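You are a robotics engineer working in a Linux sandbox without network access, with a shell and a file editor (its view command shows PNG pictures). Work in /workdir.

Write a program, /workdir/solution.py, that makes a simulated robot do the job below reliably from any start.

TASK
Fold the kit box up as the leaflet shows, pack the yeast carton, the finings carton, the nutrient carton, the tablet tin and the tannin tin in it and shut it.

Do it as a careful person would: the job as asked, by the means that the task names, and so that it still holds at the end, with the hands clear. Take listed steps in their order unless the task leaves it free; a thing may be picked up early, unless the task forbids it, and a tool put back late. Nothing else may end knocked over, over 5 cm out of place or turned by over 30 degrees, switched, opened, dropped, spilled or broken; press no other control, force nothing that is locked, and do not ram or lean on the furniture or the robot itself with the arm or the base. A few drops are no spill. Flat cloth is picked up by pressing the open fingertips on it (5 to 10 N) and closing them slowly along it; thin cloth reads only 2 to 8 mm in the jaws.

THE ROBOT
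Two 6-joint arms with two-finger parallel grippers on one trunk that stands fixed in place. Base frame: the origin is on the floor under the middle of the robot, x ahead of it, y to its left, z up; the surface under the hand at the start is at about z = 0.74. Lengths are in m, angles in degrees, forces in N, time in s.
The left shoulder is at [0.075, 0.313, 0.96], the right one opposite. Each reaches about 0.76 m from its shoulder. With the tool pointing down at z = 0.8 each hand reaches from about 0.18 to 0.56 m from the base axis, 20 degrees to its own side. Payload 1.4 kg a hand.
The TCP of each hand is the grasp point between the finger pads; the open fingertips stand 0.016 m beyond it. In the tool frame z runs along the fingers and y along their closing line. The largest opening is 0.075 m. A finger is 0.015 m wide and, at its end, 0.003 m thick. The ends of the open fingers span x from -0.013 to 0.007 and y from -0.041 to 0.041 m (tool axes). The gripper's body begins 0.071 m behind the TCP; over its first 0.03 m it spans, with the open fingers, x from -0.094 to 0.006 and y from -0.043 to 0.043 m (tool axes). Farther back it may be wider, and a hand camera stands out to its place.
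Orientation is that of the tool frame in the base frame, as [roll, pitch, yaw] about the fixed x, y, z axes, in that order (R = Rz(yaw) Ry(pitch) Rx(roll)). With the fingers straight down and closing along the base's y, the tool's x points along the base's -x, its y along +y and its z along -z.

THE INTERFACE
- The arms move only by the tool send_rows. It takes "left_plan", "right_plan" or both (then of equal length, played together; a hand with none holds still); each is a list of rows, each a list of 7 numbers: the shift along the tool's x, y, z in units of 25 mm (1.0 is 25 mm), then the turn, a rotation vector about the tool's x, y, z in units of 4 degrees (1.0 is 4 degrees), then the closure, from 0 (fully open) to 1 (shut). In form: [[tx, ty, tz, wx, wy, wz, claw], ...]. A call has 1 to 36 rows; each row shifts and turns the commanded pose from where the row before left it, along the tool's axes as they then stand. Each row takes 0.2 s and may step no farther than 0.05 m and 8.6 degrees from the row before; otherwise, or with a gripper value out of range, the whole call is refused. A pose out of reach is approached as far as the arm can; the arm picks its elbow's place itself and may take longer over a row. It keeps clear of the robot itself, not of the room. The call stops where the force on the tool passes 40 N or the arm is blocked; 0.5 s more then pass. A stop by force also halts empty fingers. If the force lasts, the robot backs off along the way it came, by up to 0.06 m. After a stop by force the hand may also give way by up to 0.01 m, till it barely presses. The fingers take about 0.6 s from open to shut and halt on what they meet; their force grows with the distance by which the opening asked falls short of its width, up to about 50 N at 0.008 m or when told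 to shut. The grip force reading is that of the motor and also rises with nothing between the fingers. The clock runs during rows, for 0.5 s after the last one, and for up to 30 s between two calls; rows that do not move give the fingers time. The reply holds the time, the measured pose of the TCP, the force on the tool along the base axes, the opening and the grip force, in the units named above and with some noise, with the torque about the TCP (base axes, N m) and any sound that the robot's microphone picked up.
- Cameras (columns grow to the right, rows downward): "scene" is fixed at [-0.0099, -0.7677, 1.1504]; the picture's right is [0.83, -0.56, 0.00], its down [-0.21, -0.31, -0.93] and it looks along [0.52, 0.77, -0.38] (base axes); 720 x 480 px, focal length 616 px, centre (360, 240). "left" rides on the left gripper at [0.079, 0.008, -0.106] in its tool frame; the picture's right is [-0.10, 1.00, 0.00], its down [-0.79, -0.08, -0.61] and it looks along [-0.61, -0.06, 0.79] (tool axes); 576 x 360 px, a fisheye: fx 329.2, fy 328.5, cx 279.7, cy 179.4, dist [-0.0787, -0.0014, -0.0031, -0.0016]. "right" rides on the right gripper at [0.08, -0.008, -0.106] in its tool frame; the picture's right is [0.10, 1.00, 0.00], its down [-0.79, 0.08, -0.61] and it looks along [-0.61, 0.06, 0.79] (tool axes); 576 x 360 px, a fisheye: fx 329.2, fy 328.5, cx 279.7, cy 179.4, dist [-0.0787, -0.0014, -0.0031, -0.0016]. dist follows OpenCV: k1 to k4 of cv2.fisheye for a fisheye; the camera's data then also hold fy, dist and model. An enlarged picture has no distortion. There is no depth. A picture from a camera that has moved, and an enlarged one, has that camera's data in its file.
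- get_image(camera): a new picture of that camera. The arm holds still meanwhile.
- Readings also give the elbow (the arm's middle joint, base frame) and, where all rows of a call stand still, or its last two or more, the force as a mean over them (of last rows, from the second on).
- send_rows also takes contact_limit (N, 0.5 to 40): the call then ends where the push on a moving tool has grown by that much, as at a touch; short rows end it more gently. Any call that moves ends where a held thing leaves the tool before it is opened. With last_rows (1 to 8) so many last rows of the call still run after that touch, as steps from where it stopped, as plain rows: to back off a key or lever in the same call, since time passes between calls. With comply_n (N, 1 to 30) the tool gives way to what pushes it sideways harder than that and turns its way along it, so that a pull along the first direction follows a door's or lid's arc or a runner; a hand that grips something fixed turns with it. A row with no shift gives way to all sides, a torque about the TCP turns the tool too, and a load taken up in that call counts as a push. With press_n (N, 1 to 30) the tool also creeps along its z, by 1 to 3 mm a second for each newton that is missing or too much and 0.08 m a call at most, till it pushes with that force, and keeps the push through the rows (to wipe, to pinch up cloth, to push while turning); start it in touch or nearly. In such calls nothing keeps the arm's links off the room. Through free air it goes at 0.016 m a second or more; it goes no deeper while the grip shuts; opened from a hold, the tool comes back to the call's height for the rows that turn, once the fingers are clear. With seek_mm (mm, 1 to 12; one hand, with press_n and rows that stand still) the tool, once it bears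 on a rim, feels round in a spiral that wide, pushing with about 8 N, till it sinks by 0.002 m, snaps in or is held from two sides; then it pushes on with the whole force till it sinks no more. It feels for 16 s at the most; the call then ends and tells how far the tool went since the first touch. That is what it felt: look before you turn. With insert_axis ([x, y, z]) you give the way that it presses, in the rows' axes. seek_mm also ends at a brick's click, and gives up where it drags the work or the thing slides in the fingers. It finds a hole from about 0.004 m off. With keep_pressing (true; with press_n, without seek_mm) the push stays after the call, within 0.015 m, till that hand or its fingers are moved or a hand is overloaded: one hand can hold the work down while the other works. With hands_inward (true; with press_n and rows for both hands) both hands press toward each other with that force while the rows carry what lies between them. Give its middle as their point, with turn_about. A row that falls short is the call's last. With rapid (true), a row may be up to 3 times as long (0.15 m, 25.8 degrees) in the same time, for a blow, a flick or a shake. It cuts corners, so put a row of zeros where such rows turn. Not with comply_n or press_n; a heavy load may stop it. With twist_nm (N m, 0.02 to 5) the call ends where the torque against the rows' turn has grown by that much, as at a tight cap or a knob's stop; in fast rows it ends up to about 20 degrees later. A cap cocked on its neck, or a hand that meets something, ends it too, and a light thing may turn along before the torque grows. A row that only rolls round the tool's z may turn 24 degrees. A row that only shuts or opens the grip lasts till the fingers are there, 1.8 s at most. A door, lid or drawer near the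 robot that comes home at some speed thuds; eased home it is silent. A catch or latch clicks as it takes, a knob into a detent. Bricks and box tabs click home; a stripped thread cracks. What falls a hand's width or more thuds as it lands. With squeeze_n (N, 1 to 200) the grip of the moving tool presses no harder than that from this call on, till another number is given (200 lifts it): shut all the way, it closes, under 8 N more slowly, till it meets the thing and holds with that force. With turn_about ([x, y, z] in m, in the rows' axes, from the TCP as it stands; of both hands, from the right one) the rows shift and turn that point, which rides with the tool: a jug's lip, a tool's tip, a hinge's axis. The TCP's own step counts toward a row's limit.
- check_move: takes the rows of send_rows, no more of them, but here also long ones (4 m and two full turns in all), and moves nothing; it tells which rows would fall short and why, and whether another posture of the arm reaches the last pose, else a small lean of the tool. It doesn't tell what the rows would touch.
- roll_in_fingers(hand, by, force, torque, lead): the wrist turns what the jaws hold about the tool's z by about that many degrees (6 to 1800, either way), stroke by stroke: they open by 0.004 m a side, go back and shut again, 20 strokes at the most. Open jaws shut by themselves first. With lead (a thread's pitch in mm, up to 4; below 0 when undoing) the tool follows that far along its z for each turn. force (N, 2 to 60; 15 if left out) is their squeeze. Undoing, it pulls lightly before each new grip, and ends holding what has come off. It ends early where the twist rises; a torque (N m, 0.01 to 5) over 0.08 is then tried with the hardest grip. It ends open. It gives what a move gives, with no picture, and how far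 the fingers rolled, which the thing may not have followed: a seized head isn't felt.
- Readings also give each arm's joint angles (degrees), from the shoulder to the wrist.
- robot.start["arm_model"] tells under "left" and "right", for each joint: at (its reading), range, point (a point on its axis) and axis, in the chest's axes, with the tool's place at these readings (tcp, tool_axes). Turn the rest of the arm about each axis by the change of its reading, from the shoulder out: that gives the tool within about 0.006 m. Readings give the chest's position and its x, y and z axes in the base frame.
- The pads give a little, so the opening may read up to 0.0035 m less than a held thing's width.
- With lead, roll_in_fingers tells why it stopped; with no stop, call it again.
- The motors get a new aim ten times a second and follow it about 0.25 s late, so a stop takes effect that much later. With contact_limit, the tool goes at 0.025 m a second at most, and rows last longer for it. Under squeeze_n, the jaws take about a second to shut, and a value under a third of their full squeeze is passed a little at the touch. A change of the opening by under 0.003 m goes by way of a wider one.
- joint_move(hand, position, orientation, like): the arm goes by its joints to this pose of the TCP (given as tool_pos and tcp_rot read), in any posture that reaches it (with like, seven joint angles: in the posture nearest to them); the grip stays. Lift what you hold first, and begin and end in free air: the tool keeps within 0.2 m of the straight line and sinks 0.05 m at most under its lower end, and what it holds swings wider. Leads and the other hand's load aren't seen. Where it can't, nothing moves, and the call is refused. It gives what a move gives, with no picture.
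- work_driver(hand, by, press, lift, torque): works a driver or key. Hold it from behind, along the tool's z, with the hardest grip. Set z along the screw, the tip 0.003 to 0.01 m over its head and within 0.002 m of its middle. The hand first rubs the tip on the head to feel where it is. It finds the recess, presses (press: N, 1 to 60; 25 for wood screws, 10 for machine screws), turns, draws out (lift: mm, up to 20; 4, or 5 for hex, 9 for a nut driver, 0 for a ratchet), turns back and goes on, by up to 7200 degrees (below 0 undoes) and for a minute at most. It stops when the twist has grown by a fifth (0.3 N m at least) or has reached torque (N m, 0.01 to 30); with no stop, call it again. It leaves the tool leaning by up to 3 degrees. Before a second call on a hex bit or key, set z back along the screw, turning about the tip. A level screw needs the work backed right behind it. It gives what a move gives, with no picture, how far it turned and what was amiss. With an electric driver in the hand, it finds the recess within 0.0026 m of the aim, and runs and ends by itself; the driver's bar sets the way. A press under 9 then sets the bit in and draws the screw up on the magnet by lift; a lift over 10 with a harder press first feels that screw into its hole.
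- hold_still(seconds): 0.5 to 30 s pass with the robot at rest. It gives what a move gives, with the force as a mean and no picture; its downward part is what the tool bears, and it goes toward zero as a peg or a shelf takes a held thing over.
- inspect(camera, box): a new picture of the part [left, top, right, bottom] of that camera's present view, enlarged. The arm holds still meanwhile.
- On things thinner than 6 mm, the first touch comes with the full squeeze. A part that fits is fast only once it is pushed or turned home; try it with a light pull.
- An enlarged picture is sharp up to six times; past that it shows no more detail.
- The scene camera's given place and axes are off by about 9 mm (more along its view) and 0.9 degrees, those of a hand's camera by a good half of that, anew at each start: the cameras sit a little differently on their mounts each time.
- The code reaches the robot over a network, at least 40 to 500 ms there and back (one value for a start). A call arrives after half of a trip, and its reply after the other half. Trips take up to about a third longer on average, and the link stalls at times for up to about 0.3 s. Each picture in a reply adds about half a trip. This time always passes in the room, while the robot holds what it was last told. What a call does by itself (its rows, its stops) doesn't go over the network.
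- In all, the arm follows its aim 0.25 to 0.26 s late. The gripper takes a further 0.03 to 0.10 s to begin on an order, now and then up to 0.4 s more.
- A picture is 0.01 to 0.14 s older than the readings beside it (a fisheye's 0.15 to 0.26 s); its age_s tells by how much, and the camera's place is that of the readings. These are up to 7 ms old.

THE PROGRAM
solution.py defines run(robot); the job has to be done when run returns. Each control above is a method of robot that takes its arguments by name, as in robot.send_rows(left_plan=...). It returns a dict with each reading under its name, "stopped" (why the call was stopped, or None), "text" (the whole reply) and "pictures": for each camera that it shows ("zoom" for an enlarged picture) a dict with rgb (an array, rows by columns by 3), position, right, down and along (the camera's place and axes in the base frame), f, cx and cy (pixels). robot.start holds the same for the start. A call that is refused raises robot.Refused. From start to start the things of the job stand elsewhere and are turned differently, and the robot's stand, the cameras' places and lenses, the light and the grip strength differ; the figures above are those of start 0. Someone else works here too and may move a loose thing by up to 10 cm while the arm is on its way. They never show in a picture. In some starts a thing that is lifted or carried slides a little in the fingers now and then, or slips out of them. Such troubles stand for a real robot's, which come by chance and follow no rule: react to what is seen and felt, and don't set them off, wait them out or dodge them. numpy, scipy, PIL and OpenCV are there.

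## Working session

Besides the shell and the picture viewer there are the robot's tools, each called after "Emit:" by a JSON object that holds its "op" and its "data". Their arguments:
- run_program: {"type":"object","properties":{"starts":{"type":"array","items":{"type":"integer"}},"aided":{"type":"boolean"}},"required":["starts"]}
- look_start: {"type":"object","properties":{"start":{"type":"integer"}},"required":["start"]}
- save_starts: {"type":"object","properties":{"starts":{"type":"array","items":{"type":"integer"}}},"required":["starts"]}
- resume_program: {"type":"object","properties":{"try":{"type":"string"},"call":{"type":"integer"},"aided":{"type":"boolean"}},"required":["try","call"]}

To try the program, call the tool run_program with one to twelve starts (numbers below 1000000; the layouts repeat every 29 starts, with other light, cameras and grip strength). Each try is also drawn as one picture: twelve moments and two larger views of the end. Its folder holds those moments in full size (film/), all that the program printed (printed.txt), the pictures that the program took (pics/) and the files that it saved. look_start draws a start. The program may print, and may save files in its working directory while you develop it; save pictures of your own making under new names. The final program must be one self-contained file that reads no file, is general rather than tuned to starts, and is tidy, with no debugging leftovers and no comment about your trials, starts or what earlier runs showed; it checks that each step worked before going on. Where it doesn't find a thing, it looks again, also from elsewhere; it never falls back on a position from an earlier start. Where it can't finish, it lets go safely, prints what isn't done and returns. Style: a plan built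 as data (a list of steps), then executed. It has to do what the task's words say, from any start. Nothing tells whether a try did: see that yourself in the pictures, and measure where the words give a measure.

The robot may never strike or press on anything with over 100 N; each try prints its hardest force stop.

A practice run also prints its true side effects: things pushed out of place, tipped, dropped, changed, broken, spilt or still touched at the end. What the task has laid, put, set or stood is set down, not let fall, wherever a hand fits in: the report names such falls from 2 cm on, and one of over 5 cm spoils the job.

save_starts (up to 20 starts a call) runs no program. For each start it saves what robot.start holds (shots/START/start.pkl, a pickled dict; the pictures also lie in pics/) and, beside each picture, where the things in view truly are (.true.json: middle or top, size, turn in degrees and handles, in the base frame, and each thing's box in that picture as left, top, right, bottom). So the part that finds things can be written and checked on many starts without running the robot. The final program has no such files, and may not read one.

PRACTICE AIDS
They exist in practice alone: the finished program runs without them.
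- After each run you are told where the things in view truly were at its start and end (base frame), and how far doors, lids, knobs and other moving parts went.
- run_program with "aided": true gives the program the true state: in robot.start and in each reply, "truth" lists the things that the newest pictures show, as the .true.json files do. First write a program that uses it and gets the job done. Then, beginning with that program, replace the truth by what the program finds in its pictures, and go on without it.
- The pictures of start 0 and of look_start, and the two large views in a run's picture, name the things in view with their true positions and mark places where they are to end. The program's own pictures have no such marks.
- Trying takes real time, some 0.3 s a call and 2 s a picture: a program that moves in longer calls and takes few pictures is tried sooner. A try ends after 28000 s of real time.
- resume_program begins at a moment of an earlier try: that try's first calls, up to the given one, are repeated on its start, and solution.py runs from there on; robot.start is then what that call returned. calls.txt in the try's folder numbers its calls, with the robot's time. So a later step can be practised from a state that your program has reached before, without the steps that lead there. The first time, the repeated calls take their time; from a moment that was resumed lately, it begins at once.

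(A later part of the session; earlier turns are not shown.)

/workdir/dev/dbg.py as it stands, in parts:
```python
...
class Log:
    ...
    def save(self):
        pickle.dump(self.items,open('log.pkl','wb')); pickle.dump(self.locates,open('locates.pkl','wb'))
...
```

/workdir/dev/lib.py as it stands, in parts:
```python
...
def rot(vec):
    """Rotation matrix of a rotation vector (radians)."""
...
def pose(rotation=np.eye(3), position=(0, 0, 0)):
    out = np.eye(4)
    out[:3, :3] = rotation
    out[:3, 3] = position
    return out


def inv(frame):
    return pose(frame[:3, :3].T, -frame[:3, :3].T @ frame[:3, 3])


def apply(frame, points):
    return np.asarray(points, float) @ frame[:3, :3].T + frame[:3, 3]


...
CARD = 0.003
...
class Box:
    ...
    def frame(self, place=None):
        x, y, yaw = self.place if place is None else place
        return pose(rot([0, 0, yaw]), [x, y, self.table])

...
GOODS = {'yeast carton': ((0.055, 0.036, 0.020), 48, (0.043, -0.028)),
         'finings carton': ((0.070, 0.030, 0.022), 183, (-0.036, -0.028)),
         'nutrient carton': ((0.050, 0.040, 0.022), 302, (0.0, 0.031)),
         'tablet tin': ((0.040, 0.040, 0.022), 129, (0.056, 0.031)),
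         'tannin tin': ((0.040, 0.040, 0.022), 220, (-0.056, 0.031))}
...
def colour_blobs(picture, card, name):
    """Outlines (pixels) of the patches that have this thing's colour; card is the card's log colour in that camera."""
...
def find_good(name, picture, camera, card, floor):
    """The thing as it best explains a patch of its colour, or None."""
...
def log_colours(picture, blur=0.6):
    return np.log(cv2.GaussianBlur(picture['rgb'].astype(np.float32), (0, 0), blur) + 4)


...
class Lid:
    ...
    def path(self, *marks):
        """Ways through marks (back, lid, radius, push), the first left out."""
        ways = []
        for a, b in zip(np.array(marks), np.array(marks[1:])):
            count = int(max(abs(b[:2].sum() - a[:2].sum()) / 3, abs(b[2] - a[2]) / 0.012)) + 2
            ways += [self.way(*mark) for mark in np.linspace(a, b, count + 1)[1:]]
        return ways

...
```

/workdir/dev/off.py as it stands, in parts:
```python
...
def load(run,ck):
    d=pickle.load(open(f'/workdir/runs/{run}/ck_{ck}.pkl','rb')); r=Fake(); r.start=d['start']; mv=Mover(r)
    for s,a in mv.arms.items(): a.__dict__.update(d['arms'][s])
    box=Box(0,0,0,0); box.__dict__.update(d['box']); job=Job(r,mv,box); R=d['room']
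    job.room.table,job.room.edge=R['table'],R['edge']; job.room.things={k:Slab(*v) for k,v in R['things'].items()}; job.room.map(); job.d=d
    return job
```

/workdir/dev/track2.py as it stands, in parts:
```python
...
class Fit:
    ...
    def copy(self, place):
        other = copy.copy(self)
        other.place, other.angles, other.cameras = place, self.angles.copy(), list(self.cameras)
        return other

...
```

```bash
cd /workdir/dev; sed -n 800,1184p steps.py
```

```text
        options = []
        for side, along in itertools.product((1, -1), (0.0, -0.025, 0.025) if hinge == -END_Y else (-0.045, -0.03, 0.03, 0.045)):
            front = Front(self.box, along, side, hinge)
            options.append(Option(self.arm_at(-1), front.nearing(rest)[::2] + ends(front), self.box,
                                  ('inner', 'top', 'front', 'front ear+', 'front ear-'), abs(along) * (hinge == -END_Y), front=front))
        return options

    def pulling_options(self):
        return [Option(self.arm_at(-1), [inner_grip(self.box, along, side, give, front, 0.03) for front in (0, 52)], self.box,
                       ('inner', 'top', 'front'), abs(along) + (give - 0.2) / 4, how=(along, side, give))
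                for side, along, give in itertools.product((1, -1), (0.0, -0.025, 0.025), (0.2, 0.45))]

    def pull_front(self):
        """Lift the front wall off the table by the inner wall that stands on it."""
        mover, work, rest = self.mover, self.best(self.pulling_options()), self.box.angles['front']
        arm = work.arm
        self.robot.say('pull', work.how, work.rate(self.room))

        def grip(*how):
            return inner_grip(self.box, *work.how['how'], *how)
        self.travel(arm, backed(grip(rest, 0.036), 0.04))
        mover.line(arm, grip(rest, 0.036), 0.01, free=True)
        self.squeeze(arm, grip(rest), 45)
        mover.follow(arm, [grip(front, 0.0, np.interp(front, [rest, 20], [2, 7.5])) for front in np.linspace(rest + 3, 60, 14)], rest=2)
        mover.follow(arm, [grip(front, 0.0, (front - 30) / 6) for front in np.linspace(55, 30, 7)] + [grip(30, 0.036)], rest=4)
        mover.line(arm, backed(grip(30, 0.036), 0.04), free=True)
        self.locate(arm, {'front': 28, 'top': self.box.angles['top'], 'inner': self.box.angles['inner']})

    def steer(self, arm, front, goal):
        """Correct the push by how far the wall is off its goal; returns the wall's angle."""
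        angle, radius = front.measure(arm)
        front.push = np.clip(front.push + (angle - goal) * 0.1, -5, 5)
        self.robot.say('   goal', goal, 'est', angle, 'r', radius * 1000, 'push', front.push)
        return angle

    def hold_for(self, places, holds, works, *needs, least=-1.0):
        """The arm behind the box holds the card down at one of the places, for one of the works; returns that work, or None."""
        self.arrange([Pairs(self.hold_options(1, places, holds), works())], *needs)
        hold, work = self.best_pair(self.hold_options(1, places, holds), works())
        return work if hold.rate(self.room)[0] > least and self.hold_down(hold, 20) else None

    def push_up(self, work, rest, goal):
        """Get a finger under the wall and push it up to the goal."""
        arm, front, angle = work.arm, work.how['front'], rest
        front.frame = self.box.frame()
        self.robot.say('push up', front.along, front.camera_side)
        self.travel(arm, front.nearing(rest)[0])
        self.mover.line(arm, front.nearing(rest)[1], 0.01, free=True)
        self.mover.line(arm, front.nearing(rest)[2], 0.007)
        self.mover.line(arm, front.raising(rest, rest), 0.007)
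        for mark in np.arange(goal, rest + 12, -13)[::-1]:
            self.mover.follow(arm, [front.raising(a, rest) for a in np.linspace(angle, mark, int((mark - angle) / 4) + 2)[1:]])
            angle = mark
            self.steer(arm, front, mark)
        for _ in range(2):
            if self.steer(arm, front, goal) < goal - 5:
                self.mover.follow(arm, [front.raising(goal, rest)] * 2)
        return arm, front

    def crease_top(self, least):
        """Bend the crease at the front wall's top; where no hand reaches to hold that wall down, the other pinches it alone."""
        for attempt in range(3):
            if self.folded('top') > least - 4 * attempt or not self.fold_flap('top', 11.5):
                break
            rest, goal = self.folded('top'), 124 + 3 * attempt
            work = self.hold_for([(x, -0.106) for x in (0.0, 0.01, -0.01)], [hold for hold in HOLDS if not hold[2] or hold[0] > 30],
                                 lambda: self.front_options(TOP_Y, rest, lambda front: [front.raising(80, rest), front.raising(goal, rest)]), least=-0.12)
            if not work:
                continue
            arm, front = self.push_up(work, rest, goal)
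            front.push = 0.0
            self.mover.follow(arm, [front.raising(angle, 70) for angle in np.linspace(goal, 58, 10)] + front.nearing(55)[1::-1])
            self.let_up(self.other(arm))
            self.park(self.other(arm))
            self.locate(arm, {'top': 64 - self.box.angles['inner'], 'inner': self.box.angles['inner']})
        return self.fold_flap('top', least - 8)

    def roll_front(self):
        """Raise the front wall, roll its inner wall in and lock the tabs."""
        angles = self.box.angles

        def works():
            return self.front_options(-END_Y, max(angles['front'], 25), lambda front: [front.rolling(front.STEEP), front.rolling(30), front.clasping(0.015, 0.02)])
        for attempt in range(7):
            if 'front' in self.box.fixed or attempt > 2 and not self.fold_flap('front', 13):
                break
            work = self.hold_for([(0, y) for y in (-0.015, 0.005, 0.025, 0.05)], HOLDS, works, *[self.pulling_options()] * int(angles['front'] < 13))
            if not work:
                continue
            if angles['front'] < 13:
                self.pull_front()
            if angles['front'] < 13:
                self.let_up(self.other(work.arm))
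                continue
            arm, front = work.arm, work.how['front']
            if angles['front'] > 78 and self.folded('top') > 155:
                self.travel(arm, front.astride(0.018, 0.04, 0.075))
                self.mover.line(arm, front.astride(0.018, 0.04, 0.02), 0.01)
                locked = self.lock_front(arm, front)
            else:
                self.mover.clicks = 0
                self.push_up(work, angles['front'], front.UPRIGHT)
                locked = self.straddle(arm, front) and self.lock_front(arm, front)
            height = front.height(arm)
            self.mover.follow(arm, [front.astride(0.012, opening, height) for opening in [arm.opening + 0.004] * 3 + [0.034 if locked else 0.06] * 3])
            self.mover.line(arm, front.astride(0.012, arm.asked, 0.075), 0.012)
            self.let_up(self.other(arm))
            self.park(self.other(arm))
            if locked:
                self.box.fixed |= {'front', 'top', 'front ear+', 'front ear-'}
            self.locate(arm, ROLLED if locked else {'front': 48, 'top': 55, 'inner': 50})
        return 'front' in self.box.fixed

    def straddle(self, arm, front):
        """Roll the inner wall in, till the hand stands astride the doubled wall."""
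        mover = self.mover

        def move(way, grip):
            steps = between(mover.here(arm), way, 0.005, 4)
            mover.follow(arm, [Way(step.tool, way.opening, way.force) for step in steps + steps[-1:]], squeeze_n=grip)
        for lean in (front.STEEP, 48, 38, 28, 17, 6):
            move(front.rolling(lean), 25)
            if arm.opening > arm.asked + 0.006:
                return False
            self.steer(arm, front, front.UPRIGHT)
        for _ in range(5):
            for press in (0, 3, 6):
                move(front.rolling(5, front.radius - 0.023, press), 50)
                self.steer(arm, front, front.UPRIGHT + 3)
                if front.height(arm) < 0.03:
                    return arm.opening < 0.034
                if front.height(arm) < 0.039:
                    break
            for opening in (0.024, 0.02, 0.016):
                self.squeeze(arm, front.way((0.002, front.height(arm)), 2, opening, (front.push / 3, -10)), 45)
                if front.height(arm) < 0.046 - opening / 2:
                    return True
            front.push /= 2
            mover.follow(arm, [front.way((0.008, front.height(arm) + 0.003), 5, opening) for opening in (0.016, 0.016, 0.024, 0.028)])
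        return False

    def lock_front(self, arm, front):
        """One hand holds the rolled wall shut and strokes it down; if need be, the other presses on its top till the tabs click."""
        mover, other = self.mover, self.other(arm)

        def stroke(force):
            wide, top = arm.opening + 0.004 * (arm.asked < arm.opening - 0.002), 0.016 if arm.opening < 0.02 else 0.022
            mover.follow(arm, [front.clasping(front.height(arm), wide)] * 2 + [front.clasping(top, wide, 8 * (front.height(arm) > top))] * 3)
            self.squeeze(arm, front.clasping(top, 0.0), force)
            if mover.clicks < 2:
                mover.follow(arm, [front.clasping(height, 0.0, 15) for height in np.linspace(top, 0.004, 5)[1:]], rest=3)
                mover.follow(arm, [front.clasping(front.height(arm), 0.0, 2)])
        for force in (12, 22, 50, 50):
            if mover.clicks < 2 and (force < 50 or arm.opening > 0.0125):
                stroke(force)
            if not 0.007 < arm.opening < 0.032:
                return False
        for force in (14, 9):
            if mover.clicks < 2 and arm.opening < 0.0125:
                height = front.height(arm)
                self.squeeze(arm, front.clasping(height, 0.0, 2), force)
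                mover.follow(arm, [front.clasping(max(0.004, height - 0.004), 0.0, press) for press in (7, 13)], rest=3)
                mover.follow(arm, [front.clasping(front.height(arm), 0.0, 2)])
        if mover.clicks < 2 and arm.opening > 0.0125:
            stroke(50)
        if mover.clicks < 2 and 0.007 < arm.opening < 0.017:
            self.let_up(other)
            self.press_ridge(other, front, stroke)
        return mover.clicks >= 2

    def ridge_options(self, arm, alongs, behind, reach=0.0):
        """Ways to lay a finger across the rolled wall's top, from behind it (1) or from before it (-1)."""
        options = []
        for along, swing, (lean, camera) in itertools.product(alongs, (0, 20, -20), ((55, 90), (55, -90), (46, 90), (46, -90), (36, 0))):
            slant = turn(UP, swing + 90 - 90 * behind) @ turn([-1, 0, 0], lean)
            tool = hand(np.zeros(3), slant @ -UP, slant @ turn(UP, camera) @ [0, -1, 0])
            edges = finger_edges(tool, 0.0)
            onward = behind * edges[:, 1]
            lowest = edges[np.argmax(onward - 2 * edges[:, 2] - (onward > onward[edges[:, 2].argmin()] + 0.013 + reach))]
            way = Way(self.box.frame() @ pose(position=[along, 0.005 - END_Y + 0.001 * behind, 0.0545] - lowest) @ tool, 0.0)
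            options.append(Option(arm, [lifted(way, 0.015), way], self.box, ('front', 'top', 'inner', 'front ear+', 'front ear-'),
                                  abs(swing) / 1000 + (lean == 46) * 0.03))
        return options

    def press_ridge(self, arm, front, stroke):
        """Press the rolled wall's top down, at one place after another across it, while the other hand strokes it."""
        mover, options = self.mover, []
        beside = self.room.postures(self.other(arm), [front.clasping(height, 0.012) for height in (0.02, -0.015)])[1]
        for along, swing, lean, camera in itertools.product((0.07, 0.085), (0, 20, -20), (36, 44, 50), (0, 40)):
            slant = turn(UP, swing) @ turn([-1, 0, 0], lean)
            tool = hand([along * front.camera_side, 0.005 - END_Y, 0.058], slant @ -UP, slant @ turn(UP, camera * front.camera_side) @ [0, -1, 0])
            way = Way(self.box.frame() @ tool, 0.0)
            options.append(Option(arm, [lifted(way, 0.012), way], self.box, ('front', 'top', 'inner', 'front ear+', 'front ear-'), abs(swing) / 2000 + lean / 400))

        def apart(option):
            return self.room.apart(self.room.postures(arm, [lifted(option.ways[1], -sink) for sink in (0.0, 0.04)])[1], beside)
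        ridge = max(options, key=lambda option: min(option.rate(self.room)[0], apart(option) + 0.14 - option.cost))
        self.robot.say('ridge', ridge.rate(self.room) + ridge.cost, apart(ridge), ridge.cost)
        onward = self.box.frame()[:3, :3] @ [0, -1, 0]

        def at(reach, lift=0.0, press=0.0):
            return Way(pose(position=reach * onward + lift * UP) @ ridge.ways[1].tool, 0.0, press * (0.2 * onward - UP))
        mover.line(arm, Way(pose(position=0.03 * UP - 0.04 * onward) @ arm.tool(), 0.0), free=True)
        self.travel(arm, at(-0.07, 0.05))
        for reach, force in ((0.004, 10), (-0.001, 10), (0.008, 14), (-0.005, 10), (0.002, 7)):
            if mover.line(arm, at(reach, 0.01), 0.012, free=True):
                continue
            mover.trim(arm, 0.002)
            mover.follow(arm, [at(reach, 0.005), at(reach), at(reach, 0, 3), at(reach, 0, 3), at(reach, 0, 7)], rest=2)
            if arm.tool()[2, 3] > at(reach, -0.013).tool[2, 3]:
                mover.follow(arm, [at(reach, 0, press) for press in (12, 17, 22)], rest=3)
                if mover.clicks < 2:
                    stroke(force)
            mover.follow(arm, [at(reach, 0, 10), at(reach, 0, 4), at(reach), at(reach, 0.01)])
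            if mover.clicks >= 2 or not 0.007 < self.other(arm).opening < 0.03:
                break
        mover.line(arm, at(-0.03, 0.025))

    # ---- the lid
    def floor_holds(self):
        return self.hold_options(-1, [(0, y) for y in (0.0, 0.02, 0.035)])

    def pushing_options(self, marks):
        options = []
        for camera, swing in itertools.product((60, -60, 90, -90, 120, -120), (0, -20, 20, -40, 40)):
            lid = Lid(self.box, camera, swing)
            ways = lid.nearing(*marks(lid)[0][:3]) + [lid.way(*mark) for mark in marks(lid)]
            option = Option(self.arm_at(1), ways, self.box, ('back', 'lid', 'flap', 'wing+', 'wing-', 'back ear+', 'back ear-', 'side+', 'side-'),
                            abs(swing) / 1000 + abs(abs(camera) - 90) / 1000, lid=lid, marks=marks)
            option.keep_off([Slab(self.box.frame(), [-1, -1, -1], [1, 1, 0])])
            options.append(option)
        return options

    def push_lid(self, option):
        arm, lid = option.arm, option.how['lid']
        self.robot.say('push', option.rate(self.room), option.cost, lid.camera, lid.swing)
        self.travel(arm, option.ways[0])
        marks = option.how['marks'](lid)
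        for way in lid.nearing(*marks[0][:3])[1:]:
            self.mover.line(arm, way, 0.012, free=True)
        for pair in zip(marks, marks[1:]):
            self.mover.follow(arm, lid.path(*pair))
        return marks[-1]

    def raise_back(self):
        """One hand holds the floor down, the other gets under the lid and pushes the back wall upright."""
        angles, hold = self.box.angles, None
        for _ in range(7):
            if angles['back'] > 32:
                break
            flat = self.lid_angle() < 8
            marks = Lid.prising if flat else Lid.raising
            if hold is None:
                self.arrange(self.floor_holds(), self.pushing_options(marks))
                hold = self.best(self.floor_holds())
                if not self.hold_down(hold, 20):
                    hold = None
                    continue
            work = self.best(self.pushing_options(marks))
            arm, lid = work.arm, work.how['lid']
            back = [(18, 12, lid.FOOT, 0)] if flat else [(65, 10, 0.09, 0), (46, 3, lid.FAR, 0)]
            self.mover.follow(arm, lid.path(self.push_lid(work), *back))
            for way in lid.nearing(*back[-1][:3])[::-1]:
                self.mover.line(arm, way, free=True)
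            self.locate(arm, {'back': 14 if flat else 42, 'lid': 5})
        if hold:
            self.let_up(hold.arm)
        return angles['back'] > 32

    def ridge_holds(self):
        holds = self.ridge_options(self.arm_at(-1), (0.0, -0.03, 0.03), -1)
        for hold in holds:
            hold.keep_off([Slab(self.box.panel('flap', back=90, lid=55), [-WING_X, FLAP_Y, 0], [WING_X, FLAP_END, CARD])])
        return holds

    def tuck_options(self):
        options = []
        for along, side in itertools.product((0.0, -0.02, 0.02), (1, -1)):
            tuck = Tuck(self.box, along, side)
            options.append(Option(self.arm_at(-1), [lifted(tuck.way(0, 0.02), 0.04), tuck.way(0.4), tuck.way(1), tuck.seated(0.02)],
                                  self.box, HINGES, abs(along), tuck=tuck))
        return options

    def lower_lid(self):
        """One hand holds the front wall down while the other pushes the lid over, till its wings are inside the box."""
        self.arrange(self.ridge_holds(), self.pushing_options(Lid.shutting), self.tuck_options())
        hold, work = self.best(self.ridge_holds()), self.best(self.pushing_options(Lid.shutting))
        self.robot.say('shut', hold.rate(self.room), work.rate(self.room))
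        if not self.hold_down(hold, 16):
            return None
        arm, lid = work.arm, work.how['lid']
        back, angle, radius, push = self.push_lid(work)
        for _ in range(4):
            short = angle - lid.measure(arm)
            self.robot.say('  short', short, push)
            if short < 3:
                break
            push += min(0.2 * short, 2.0)
            self.mover.follow(arm, [lid.way(back, angle, radius, push)], rest=2)
        if short > 5:
            self.let_up(hold.arm)
            return None
        self.mover.follow(arm, [lid.way(90, angle, radius, 5.5)], rest=2)
        self.let_up(hold.arm)
        self.locate(hold.arm, {'back': 90, 'lid': 60, 'flap': self.box.angles['flap']})
        return lid

    def tuck_flap(self, lid):
        """One hand keeps the lid down while the other leads the flap in behind the front wall."""
        mover, work = self.mover, self.best(self.tuck_options())
        arm, tuck, other = work.arm, work.how['tuck'], self.other(work.arm)
        self.robot.say('tuck', work.rate(self.room), tuck.along, tuck.camera_side)
        tuck.take()
        self.travel(arm, lifted(tuck.way(0, 0.02), 0.04))
        mover.line(arm, tuck.way(0, 0.012), 0.012, free=True)
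        mover.trim(arm, 0.002)
        mover.line(arm, tuck.way(0), 0.004)

        def both(ways, shares, pushes):
            holds = [lid.way(90, max(58, tuck.lid(share) - 2), lid.NEAR, 5, push) for share, push in zip(shares, pushes)]
            mover.send({hand: hand.aims(rows + rows[-1:]) for hand, rows in ((arm, ways), (other, holds))})

        def carry(shares):
            both([tuck.way(share) for share in shares], shares, [tuck.stage(share)[2].real for share in shares])
            short = tuck.measure(arm)[0] - tuck.stage(shares[-1])[0]
            self.robot.say('   share', shares[-1], 'short', short * 1000, 'elev', tuck.measure(arm)[1], tuck.stage(shares[-1])[1], tuck.more)
            tuck.more = np.clip(tuck.more + 250 * short, -4, 5)
            return short
        marks = (0, 0.2, 0.4, 0.56, 0.68)
        for a, b in zip(marks, marks[1:]):
            short = carry(np.linspace(a, b, 6)[1:])
        for _ in range(3):
            if short > 0.003:
                short = carry([marks[-1]] * 2)
        carry(np.linspace(marks[-1], 1, 7)[1:])
        ways = between(tuck.way(1), tuck.seated(0.02), 0.002)
        both(ways, [1] * len(ways), np.linspace(tuck.stage(1)[2].real, 0, len(ways) + 1)[1:])
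        mover.follow(other, [lid.way(90, 78, radius, off=off) for radius, off in ((lid.NEAR, 0.003), (lid.NEAR, 0.012), (0.07, 0.02), (lid.TOP, 0.015))])
        mover.follow(other, [lid.way(90, angle, lid.TOP, push) for angle, push in ((76, 0), (78, 1), (80, 3), (81, 5))], rest=2)
        steps = ((0.017, 2, 82, 5), (0.013, 3, 83, 5), (0.008, 3, 84, 5), (0.002, 3, 84, 6), (-0.005, 2, 85, 6), (-0.015, 0, 85, 6), (-0.04, 0, 85, 6))
        mover.send({arm: arm.aims([tuck.seated(depth, pull) for depth, pull, _, _ in steps + steps[-1:]]),
                    other: other.aims([lid.way(90, angle, lid.TOP, push) for _, _, angle, push in steps + steps[-1:]])})
        mover.follow(other, [lid.way(90, angle, lid.TOP, push) for angle, push in ((87, 8), (89, 11), (90, 14))], rest=3)
        mover.follow(other, [lid.way(90, 90, lid.TOP, push) for push in (9, 4, 0)])
        self.let_up(other)

    def press_lid(self):
        """Press the tucked lid home, near its front edge; returns the arm that did it."""
        def options():
            top = apply(self.box.panel('lid'), [0, FLAP_Y - 0.025, 0])
            return [Option(arm, [lifted(way, 0.02), way], self.box, PANELS, lean / 1000)
                    for arm, lean, yaw, side in itertools.product(self.arms, (0, 20, 35), range(0, 360, 45), (1, -1))
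                    for slant in [turn(UP, yaw) @ turn([1, 0, 0], lean)] for way in [Way(hand(top, slant @ -UP, slant @ [side, 0, 0]), 0.0)]]
        option = self.best(options())
        arm, (above, way) = option.arm, option.ways
        self.park(self.other(arm))
        self.travel(arm, above)
        down = Way(lifted(way, self.box.table + WALL + CARD - apply(way.tool, [0, 0, TIP])[2]).tool, 0.0, -6 * UP)
        self.mover.follow(arm, between(above, down, 0.005) + [Way(down.tool, 0.0, -press * UP) for press in (10, 14)], rest=3)
        self.mover.follow(arm, [down])
        self.let_up(arm)
        return arm

    def lid_angle(self):
        return self.box.angles['back'] + self.box.angles['lid']

    def shut_lid(self):
        """Lower the lid, tuck its flap in and press it home."""
        box, pressed, pusher = self.box, False, self.arm_at(1)
        for _ in range(9):
            if self.lid_angle() > 176 and pressed:
                return True
            pressed = self.lid_angle() > 160
            if pressed:
                self.locate(self.press_lid(), SHUT)
                continue
            lid = self.lower_lid()
            if lid:
                self.tuck_flap(lid)
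            else:
                self.let_up(pusher)
            box.angles.update(back=60, lid=60, flap=90 if lid else box.angles['flap'])
            self.park(pusher)
            self.locate(self.other(pusher), SHUT if lid else {'back': 50, 'lid': 30})
        return False
```

```bash
cd /workdir/dev; ls ../runs/075_start23/pics | grep png | sort -n | tail -16 | tr '\n' ' '; grep -n "^9[6-9][0-9] \|^# " ../runs/075_start23/trace.txt | tail -32 | cut -c1-150
```

```text
1017_right.png 1032_right.png 1037_left.png 1042_right.png 1044_right.png 1059_right.png 1065_left.png 1070_right.png 1072_right.png 1074_right.png 1076_right.png 1078_right.png 1083_left.png 1085_left.png 1087_left.png 1089_left.png 1235:971 play L(75,-642,180) m(1,0,-0) z(0,0) F(-2,-0,1) o74.8 g0
1236:972 play R(30,379,203) m(-1,3,3) z(-0,1) F(1,-0,-1) o74.9 g0
1237:973 play R(7,-1,204) m(1,2,2) z(-1,21) F(2,2,-1) o74.9 g0
1238:974 play R(8,-1,124) m(1,2,-2) z(-1,22) F(0,1,1) o74.9 g0
1239:975 view get_image
1240:# nutrient carton right [0.09] {width: np.float64(0.05), lean: 15, side: 1} 1.28
1241:976 play R(64,-168,74) m(1,-1,5) z(-2,-15) F(-1,-1,-0) o74.9 g0
1242:977 carry get_image
1243:#   shift [ 3.48 -1.5   0.  ] 0.42
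1244:978 play R(63,-166,39) m(4,-0,2) z(-1,-15) F(0,-0,0) o72.1 g0
1245:979 play R(61,-164,36) m(1,1,-0) z(-1,-15) F(2,0,-0) o72.1 g0
1246:980 play R(60,-165,9) m(1,1,1) z(-1,-14) F(-0,-0,4) o72.1 g0
1247:981 play R(61,-167,9) m(1,-1,0) z(-1,-15) F(1,-0,5) o49.6 g21
1248:982 play R(59,-165,95) m(0,1,1) z(-1,-15) F(-0,-1,-1) o49.6 g21
1249:983 play R(59,-165,124) m(-0,1,2) z(-1,-16) F(-0,1,-2) o49.6 g21
1250:984 play R(-3,33,122) m(-2,1,0) z(-15,-0) F(-2,-2,0) o49.6 g21
1251:985 play R(0,34,88) m(2,2,-5) z(-14,0) F(-0,-1,-0) o49.6 g22
1252:986 play R(-1,34,36) m(0,2,-3) z(-15,1) F(0,-0,2) o49.6 g21
1253:987 play R(-2,34,36) m(0,-1,-2) z(-15,1) F(-1,-0,-1) o49.6 g21
1254:988 play R(3,34,6) m(4,2,-3) z(-14,0) F(-0,2,8) o49.6 g21
1255:989 play R(2,38,6) m(-1,2,0) z(-14,1) F(-1,1,3) o62.3 g0
1256:990 play R(-4,33,97) m(-3,-0,4) z(-15,-0) F(-1,-1,-2) o62.3 g0 lid=-0
1257:991 play R(-6,24,128) m(-0,-1,-1) z(22,1) F(3,1,-0) o74.4 g0
1258:992 view get_image
1259:993 play R(-3,27,193) m(-1,1,-1) z(17,-2) F(0,-0,-0) o74.4 g0
1260:994 play R(30,382,200) m(-1,3,-0) z(0,0) F(-2,-0,1) o74.4 g0
1261:995 play R(33,380,175) m(3,1,-5) z(1,0) F(-0,-1,1) o74.4 g0
1262:996 play L(25,-231,126) m(1,-0,0) z(1,-22) F(2,-1,-1) o74.8 g0
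1263:997 view get_image
1264:998 play L(74,-640,181) m(-1,-0,1) z(-0,-0) F(-1,-2,1) o74.8 g0
1265:999 play R(32,381,202) m(1,2,2) z(0,1) F(-1,-0,-0) o74.4 g0
1288:# {box: (342, -132, 741, -180.0, 0), side+: 88.7, front: 89.5, front ear+: 89.6, back: 37.0, top: 79.2, back ear+: 93.8, inner: 99.9, side-: 88.7
```

```bash
cd /workdir/dev; ls ../runs/075_start23/pics | grep png | sort -n | tail -32 | tr '\n' ' '; python3 - <<'E'
import pickle
L=pickle.load(open('/workdir/runs/075_start23/log.pkl','rb'))
c=0
for i,(n,kw,r,note) in enumerate(L):
    if r.get('pictures'):
        if i>900: print(i,n,list(r['pictures']),c)
        c+=1
E
ls ../runs/075_start23/pics | grep png | sort -n | head -8 | tr '\n' ' '
```

```text
902_right.png 904_right.png 927_right.png 929_right.png 939_right.png 941_right.png 958_right.png 960_right.png 975_right.png 977_right.png 979_right.png 981_right.png 989_left.png 991_left.png 1007_right.png 1013_left.png 1017_right.png 1032_right.png 1037_left.png 1042_right.png 1044_right.png 1059_right.png 1065_left.png 1070_right.png 1072_right.png 1074_right.png 1076_right.png 1078_right.png 1083_left.png 1085_left.png 1087_left.png 1089_left.png 909 get_image ['right'] 127
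911 get_image ['right'] 128
913 get_image ['right'] 129
915 get_image ['right'] 130
923 get_image ['left'] 131
925 get_image ['left'] 132
941 get_image ['right'] 133
946 get_image ['left'] 134
950 get_image ['right'] 135
965 get_image ['right'] 136
970 get_image ['left'] 137
975 get_image ['right'] 138
977 get_image ['right'] 139
992 get_image ['right'] 140
997 get_image ['left'] 141
1002 get_image ['right'] 142
1004 get_image ['right'] 143
1006 get_image ['right'] 144
1008 get_image ['right'] 145
1010 get_image ['right'] 146
1015 get_image ['left'] 147
1017 get_image ['left'] 148
1019 get_image ['left'] 149
1021 get_image ['left'] 150
000_left.png 000_right.png 000_scene.png 003_right.png 006_right.png 007_zoom.png 009_right.png 010_zoom.png 
```

```bash
cd /workdir/dev; python3 - <<'E'
from PIL import Image
P='/workdir/runs/075_start23/pics/'
ims=[Image.open(P+n).convert('RGB') for n in ('1059_right.png','1065_left.png')]
W=Image.new('RGB',(1152,360)); [W.paste(im,(576*i,0)) for i,im in enumerate(ims)]; W.save('/tmp/v.png')
E
cat > /tmp/g.py <<'E'
import pickle,sys,numpy as np
sys.path.insert(0,'/workdir/dev')
from lib import *
from PIL import Image
run='075_start23'
L=pickle.load(open(f'/workdir/runs/{run}/log.pkl','rb'))
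d=pickle.load(open(f'/workdir/runs/{run}/ck_cal.pkl','rb'))
for call,name in ((992,'1059_right.png'),(997,'1065_left.png')):
    n,kw,r,note=L[call]; s=kw['camera']; pic=dict(r['pictures'][s]); pic['rgb']=np.array(Image.open(f'/workdir/runs/{run}/pics/{name}').convert('RGB'))
    cam=note['arms'][s]['camera']; place,table,_=note['box']; B=pose(rot([0,0,place[2]]),[*place[:2],table])
    for g in GOODS:
        good=find_good(g,pic,cam,d['arms'][s]['card'],table+CARD)
        print(call,g,len(colour_blobs(pic,d['arms'][s]['card'],g)),good and (np.round((inv(B)@good.frame)[:2,3]*1000),good.size,round(good.misfit*1000,1)))
E
python3 /tmp/g.py
```

```text
992 yeast carton 1 (array([ 40., -34.]), array([0.055, 0.036, 0.02 ]), np.float64(1.9))
992 finings carton 1 (array([-32., -29.]), array([0.07 , 0.03 , 0.022]), np.float64(2.5))
992 nutrient carton 1 (array([ 6., 26.]), array([0.05 , 0.022, 0.04 ]), np.float64(5.4))
992 tablet tin 1 (array([ -49., -305.]), array([0.04 , 0.04 , 0.022]), np.float64(0.6))
992 tannin tin 1 (array([ -34., -158.]), array([0.04 , 0.04 , 0.022]), np.float64(0.6))
997 yeast carton 1 (array([ 56., -18.]), array([0.055, 0.036, 0.02 ]), np.float64(12.0))
997 finings carton 0 None
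997 nutrient carton 0 None
997 tablet tin 1 (array([ -45., -296.]), array([0.04 , 0.04 , 0.022]), np.float64(0.7))
997 tannin tin 1 (array([ -29., -152.]), array([0.04 , 0.04 , 0.022]), np.float64(2.4))
```

View /tmp/v.png

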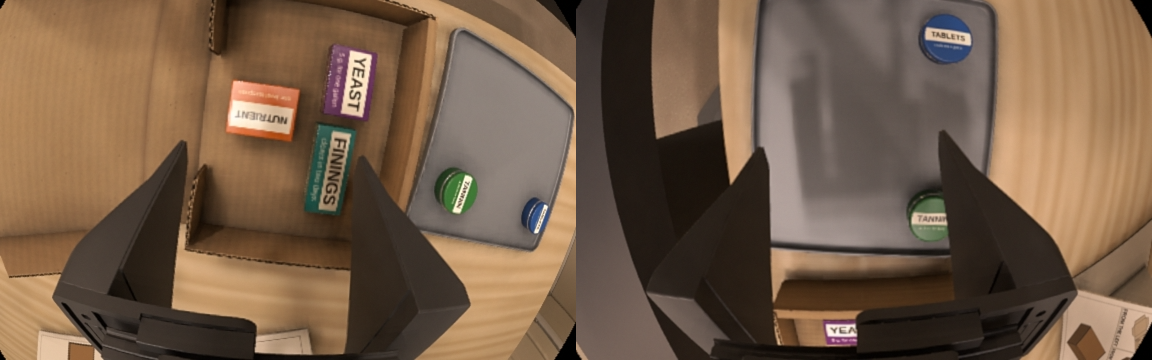

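```bash
cd /workdir/dev; cat >> /tmp/g.py <<'E'
call,name=992,'1059_right.png'
n,kw,r,note=L[call]; s=kw['camera']; pic=dict(r['pictures'][s]); pic['rgb']=np.array(Image.open(f'/workdir/runs/{run}/pics/{name}').convert('RGB'))
logs=log_colours(pic)-d['arms'][s]['card']; red, blue = logs[..., 0] - logs[..., 1] + 0.13, logs[..., 2] - logs[..., 1] - 0.25
mask = (red > 0.36 + 0.2 * np.maximum(0, -blue - 0.55)) & (blue < -0.25) & (logs.mean(2) > np.percentile(logs.mean(2), 80) - 1.6)
im=pic['rgb'].copy(); im2=im.copy(); im2[mask]=(0,255,0)
for o in colour_blobs(pic,d['arms'][s]['card'],'nutrient carton'): cv2.polylines(im,[np.int32(o)],True,(0,0,255),1)
c=np.hstack([im[40:180,190:340],im2[40:180,190:340]]); Image.fromarray(c).resize((900,420)).save('/tmp/v.png')
for p in ((95,262),(88,240),(137,260),(134,240),(150,260),(110,305)): print(p,pic['rgb'][p],round(red[p],2),round(blue[p],2))
E
python3 /tmp/g.py | tail -6; ls | tr '\n' ' '
```

```text
(95, 262) [231 158 115] 0.25 -0.19
(88, 240) [250 176 145] 0.2 -0.07
(137, 260) [121  63  30] 0.47 -0.53
(134, 240) [157  85  44] 0.45 -0.48
(150, 260) [113  82  54] 0.17 -0.27
(110, 305) [76 55 36] 0.17 -0.27
an1.py an10.py an11.py an12.py an13.py an14.py an15.py an16.py an17.py an18.py an19.py an2.py an20.py an21.py an3.py an4.py an5.py an6.py an7.py an8.py an9.py arms.py arms_v12.py arms_v16.py build.sh cam0.py ck.sh data.py dbg.py dry1.py ds.py e1.py e10.py e11.py e12.py e13.py e14.py e2.py e3.py e4.py e5.py e6.py e7.py e8.py e9.py ears.py ed.py exp1.py exp10.py exp11.py exp12.py exp13.py exp14.py exp15.py exp16.py exp17.py exp18.py exp19.py exp2.py exp20.py exp21.py exp22.py exp23.py exp24.py exp25.py exp26.py exp27.py exp28.py exp3.py exp30.py exp4.py exp40.py exp5.py exp6.py exp7.py exp8.py exp9.py f.sh fl.py flat0.py fold0.py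 goods.py hard.txt kin.py lib.py mk.sh mkck.py mock.py model.py mont.py moves.py mp.py off.py pack.py pack_v11.py pinch0.py pinch1.py pl.py plan.py rg.py roll.py room.py s56.py scan.py scan_v13.py sd2.py sd3.py sides.py st.py state.py state_cal12.py steps.py steps_v1.py steps_v10.py steps_v11.py steps_v12.py steps_v13.py steps_v14.py steps_v15.py steps_v16.py steps_v2.py steps_v3.py steps_v4.py steps_v5.py steps_v6.py steps_v7.py steps_v8.py steps_v9.py survey.py survey_v1.py sv.py sv2.py sv3.py sv4.py sv5.py t1.py t10.py t11.py t2.py t3.py t4.py t5.py t6.py t7.py t8.py t9.py t_find.py tp.py tr.sh track.py track2.py track_v1.py v1.py vision.py why.py 
```

View /tmp/v.png

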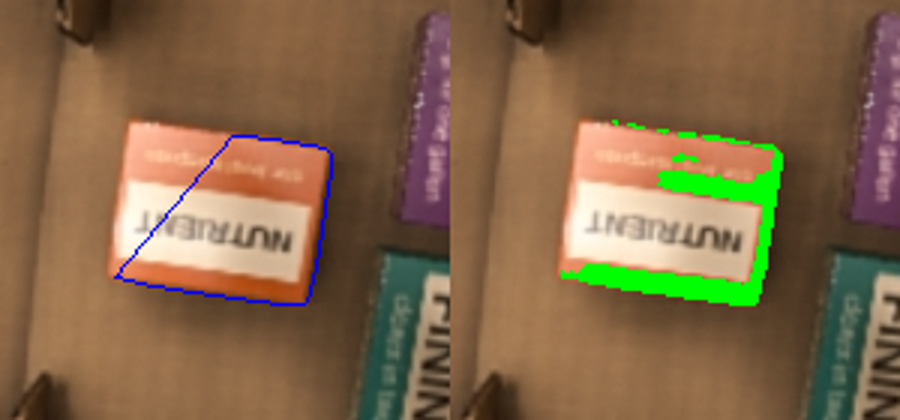

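```bash
cd /workdir/dev; cat > tg.py <<'E'
import pickle,sys,glob,os,numpy as np
import lib
from lib import *
from PIL import Image
old=lib.colour_blobs
def new(picture, card, name):
    logs = log_colours(picture) - card
    red, blue = logs[..., 0] - logs[..., 1] + 0.13, logs[..., 2] - logs[..., 1] - 0.25
    light = logs.mean(2) - np.percentile(logs.mean(2), 80)
    mask = (red > 0.36 + 0.2 * np.maximum(0, -blue - 0.55)) & (blue < -0.25) & (light > -1.6)
    mask |= (red > 0.18) & (blue < 0) & (red + blue > 0.02) & (light > 0)
    mask = cv2.morphologyEx(np.uint8(mask), cv2.MORPH_OPEN, np.ones((2, 2), np.uint8)) & mask
    count, labels, stats, _ = cv2.connectedComponentsWithStats(cv2.dilate(mask, np.ones((9, 9), np.uint8)))
    blobs = [np.argwhere((labels == k) & (mask > 0))[:, ::-1] for k in 1 + np.argsort(-stats[1:, 4])[:4]]
    return [cv2.convexHull(np.int32(blob))[:, 0] + 0.5 for blob in blobs if len(blob) > 60]
res=[]
for run in sorted(glob.glob('/workdir/runs/082_*'))+sorted(glob.glob('/workdir/runs/075_*')):
    if not os.path.exists(run+'/ck_cal.pkl'): continue
    L=pickle.load(open(run+'/log.pkl','rb')); d=pickle.load(open(run+'/ck_cal.pkl','rb'))
    names=sorted([f for f in os.listdir(run+'/pics') if f.endswith(('left.png','right.png')) and not f.startswith('000')],key=lambda f:int(f.split('_')[0]))
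    calls=[i for i,x in enumerate(L) if x[0]=='get_image']
    if len(names)!=len(calls): print(run,len(names),len(calls)); continue
    T=None; k=0; row=[]
    for i,name in zip(calls,names):
        n,kw,r,note=L[i]; s=kw['camera']
        t=[t for t in r.get('truth',[]) if t['name']=='nutrient carton']
        if i<d['n'] or not t: continue
        cam=note['arms'][s]['camera']; c=apply(d['extra']['gauge'],t[0]['centre']); cc=apply(inv(cam),c)
        if cc[2]<.1 or np.linalg.norm(cc)>.36 or abs(cc[0])>.6*cc[2] or not -.4*cc[2]<cc[1]<.05*cc[2]: continue
        pic=dict(r['pictures'][s]); pic['rgb']=np.array(Image.open(f'{run}/pics/{name}').convert('RGB'))
        o=[]
        for f in (old,new):
            lib.colour_blobs=f; g=lib.find_good('nutrient carton',pic,cam,d['arms'][s]['card'],note['box'][1]+CARD)
            o+=[g.misfit*1000,np.linalg.norm((g.frame[:3,3]-c)[:2])*1000] if g else [99,99]
        res.append(o); k+=1
        if (o[0]<4)!=(o[2]<4): print(run[-11:],name,np.round(o,1))
        if k>=6: break
R=np.array(res); print(len(R),(R[:,0]<4).sum(),(R[:,2]<4).sum(),np.median(R,0))
E
timeout 100 python3 tg.py 2>&1 | tail -30
```

```text
075_start21 927_left.png [ 6.9 16.   2.   1.5]
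075_start21 932_right.png [4.  3.1 1.  0.4]
075_start23 1059_right.png [5.4 5.3 1.5 1.4]
11 5 8 [4.00015585 8.18246242 1.93957183 5.20277146]
```

```bash
cd /workdir/dev; sed -i "s/if i<d\['n'\] or not t: continue/if not t or 'arms' not in note or 'box' not in note: continue/; s/np.linalg.norm(cc)>.36 or abs(cc\[0\])>.6\*cc\[2\] or not -.4\*cc\[2\]<cc\[1\]<.05\*cc\[2\]/np.linalg.norm(cc)>.45 or abs(cc[0])>.8*cc[2] or not -.45*cc[2]<cc[1]<.1*cc[2]/" tg.py; timeout 100 python3 tg.py 2>&1 | tail -30; cat room.py | sed -n 1,126p
```

```text
34 29 29 [2.14669369 8.35214261 2.14669369 8.35214261]


# ---------------------------------------------------------------- room to move
# A finger from its end on: place along the tool's z, its back along x, its thickness
FINGER = np.array([(0.016, -0.007, 0.003), (0.0, -0.018, 0.008), (-0.015, -0.028, 0.012), (-0.03, -0.04, 0.016),
                   (-0.045, -0.06, 0.02), (-0.052, -0.094, 0.02), (-0.065, -0.094, 0.023)])


def make_hand(spacing):
    """Points on the hand (tool frame), and the way each goes as the jaws open."""
    def row(a, b):
        return np.linspace(a, b, 2 + int(np.abs(np.subtract(a, b)).max() / spacing))
    rows = np.unique(np.vstack([row(a, b) for a, b in zip(FINGER, FINGER[1:])]).round(6), axis=0)
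    finger = np.array([(x, y, z) for z, back, thick in rows for x in row(back, 0.007) for y in (0.0, thick)])
    body = list(itertools.product(row(-0.094, 0.006), row(-0.043, 0.043), (-0.071, -0.101)))
    body += itertools.product(row(0.025, 0.098), (-0.02, 0.02), (-0.09, -0.125))
    body += [(-0.044 + 0.034 * np.cos(a), 0.034 * np.sin(a), z) for a in np.arange(6) * np.pi / 3 for z in (-0.13, -0.165)]
    return (np.vstack([finger, finger * [1, -1, 1], body]),
            np.outer([0.5] * len(finger) + [-0.5] * len(finger) + [0.0] * len(body), [0, 1, 0]))


HAND, HAND_OPENS = make_hand(0.036)
SKIN, SKIN_OPENS = make_hand(0.012)
LINKS = np.array([[1 - s, s, 0, 0] for s in (0.5, 0.75)] + [[0, 1 - s, s, 0] for s in np.linspace(0, 1, 6)]
                 + [[0, 0, 0.5, 0.5], [0, 0, 0, 1]])
BOARD = np.array([[-0.3, -0.455, 0.825], [0.155, 0.455, 0.882]])      # the robot's own shoulder board
COLUMN, OVERHANG = 0.09, 0.1      # how near the robot's column, and how far past the table's edge, flat card may lie
CELL = 0.005
GRID = np.stack(np.meshgrid(np.arange(0.0, 0.9, CELL), np.arange(-0.8, 0.7, CELL), indexing='ij'), -1)
GIRTH = np.r_[np.zeros(len(HAND)), np.full(len(LINKS), 0.038)]


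def hand_points(tool, opening):
    return apply(tool, HAND + HAND_OPENS * opening)


def skin_points(ways):
    return np.vstack([apply(way.tool, SKIN + SKIN_OPENS * way.opening) for way in ways])


def finger_edges(tool, opening):
    """Points close together along the fingers' outer edges."""
    rows = np.vstack([np.linspace(a, b, 8, endpoint=False) for a, b in zip(FINGER[:4], FINGER[1:])])
    return apply(tool, [(x, side * (opening / 2 + thick), z) for z, back, thick in rows for x in (back, 0.007) for side in (1, -1)])


def footprint(box):
    """Points round the parts of the box that lie low, in the base frame."""
    points = []
    for name, frame in panel_frames(box.angles).items():
        outline = np.c_[PANELS[name][3], np.zeros(len(PANELS[name][3]))]
        for a, b in zip(outline, np.roll(outline, 1, 0)):
            points += list(apply(frame, np.linspace(a, b, 1 + int(np.linalg.norm(b - a) / 0.03), endpoint=False)))
    return apply(box.frame(), [point for point in points if point[2] < 0.06])


class Slab:
    """A block that the arms keep clear of."""

    def __init__(self, frame, low, high):
        self.frame, self.low, self.high = frame, np.array(low, float), np.array(high, float)

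    def distance(self, points):
        local = apply(inv(self.frame), points)
        outside = np.maximum(self.low - local, local - self.high)
        return np.linalg.norm(np.maximum(outside, 0), axis=-1) + np.minimum(outside.max(-1), 0)


def panel_slabs(box, skip=(), low=False):
    """The panels that stand up from the table; with low, the flat ones too."""
    slabs = []
    for name, frame in panel_frames(box.angles).items():
        outline = np.array(PANELS[name][3])
        if name not in skip and (low or apply(frame, np.c_[outline, np.zeros(len(outline))])[:, 2].max() > 0.008):
            slabs.append(Slab(box.frame() @ frame, [*outline.min(0), -0.002], [*outline.max(0), CARD + 0.002]))
    return slabs


class Room:
    """What is in the arms' way."""

    def __init__(self):
        self.board = Slab(np.eye(4), *BOARD)
        self.things, self.table, self.edge = {}, None, None
        self.free = np.zeros(GRID.shape[:2])      # distance from each point of the table to the nearest thing or edge

    def map(self):
        points = np.dstack([GRID, np.full(GRID.shape[:2], self.table)])
        free = points[..., 0] > max(self.edge - OVERHANG, COLUMN)
        for slab in self.things.values():
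            free &= slab.distance(points) > 0.001
        self.free = (distance_transform_edt(free) - distance_transform_edt(~free)) * CELL

    def margin(self, points):
        cells = np.round((points[..., :2] - GRID[0, 0]) / CELL).astype(int)
        return self.free[np.clip(cells[..., 0], 0, len(GRID) - 1), np.clip(cells[..., 1], 0, GRID.shape[1] - 1)]

    @staticmethod
    def postures(arm, ways, motions=np.eye(4)[None]):
        """For each motion of each way: how far the joints keep from their ends (radians), and points on the arm."""
        tools = (motions[:, None] @ np.array([way.tool for way in ways])).reshape(-1, 4, 4)
        q, spare, joints = arm.chain.inverse(tools)
        q = q - arm.errors[:6]
        free = np.minimum(np.minimum(q - arm.chain.low, arm.chain.high - q).min(1) - 0.03, 8 * (spare - 0.008))
        local = np.tile(HAND + HAND_OPENS * np.array([way.opening for way in ways])[:, None, None], (len(motions), 1, 1))
        return free, np.concatenate([local @ tools[:, :3, :3].transpose(0, 2, 1) + tools[:, None, :3, 3], LINKS @ joints], 1)

    @staticmethod
    def apart(points, others):
        """Ease of two arms beside each other."""
        tree = [cKDTree(others[:, part].reshape(-1, 3)) for part in (GIRTH == 0, GIRTH > 0)]
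        least = min((tree[0].query(points)[0] - GIRTH).min(), (tree[1].query(points)[0] - GIRTH - GIRTH.max() - 0.015).min())
        return 10 * (least - 0.025)

    def ease(self, arm, ways, motions=np.eye(4)[None]):
        """Above 0 where the arm can follow the ways, so moved, with room to spare; 0.1 is about 6 degrees or 1 cm."""
        free, points = self.postures(arm, ways, motions)
        points = points[free > -0.3]
        hands = points[:, GIRTH == 0]
        foot = np.linalg.norm(hands[..., :2] - arm.chain.points[0, :2], axis=-1) - 0.085
        rooms = [np.where(hands[..., 2] > self.board.high[2], foot, 1.0), self.board.distance(hands) - 0.024]
        rooms += [slab.distance(points) - GIRTH - 0.012 for slab in self.things.values()]
        if self.things:
            rooms.append(np.where(hands[..., 2] < self.table + 0.011, hands[..., 0] - self.edge + 0.005, 1.0))
        free[free > -0.3] = np.minimum(free[free > -0.3], 10 * np.hstack(rooms).min(1))
        return free.reshape(len(motions), -1).min(1)
```

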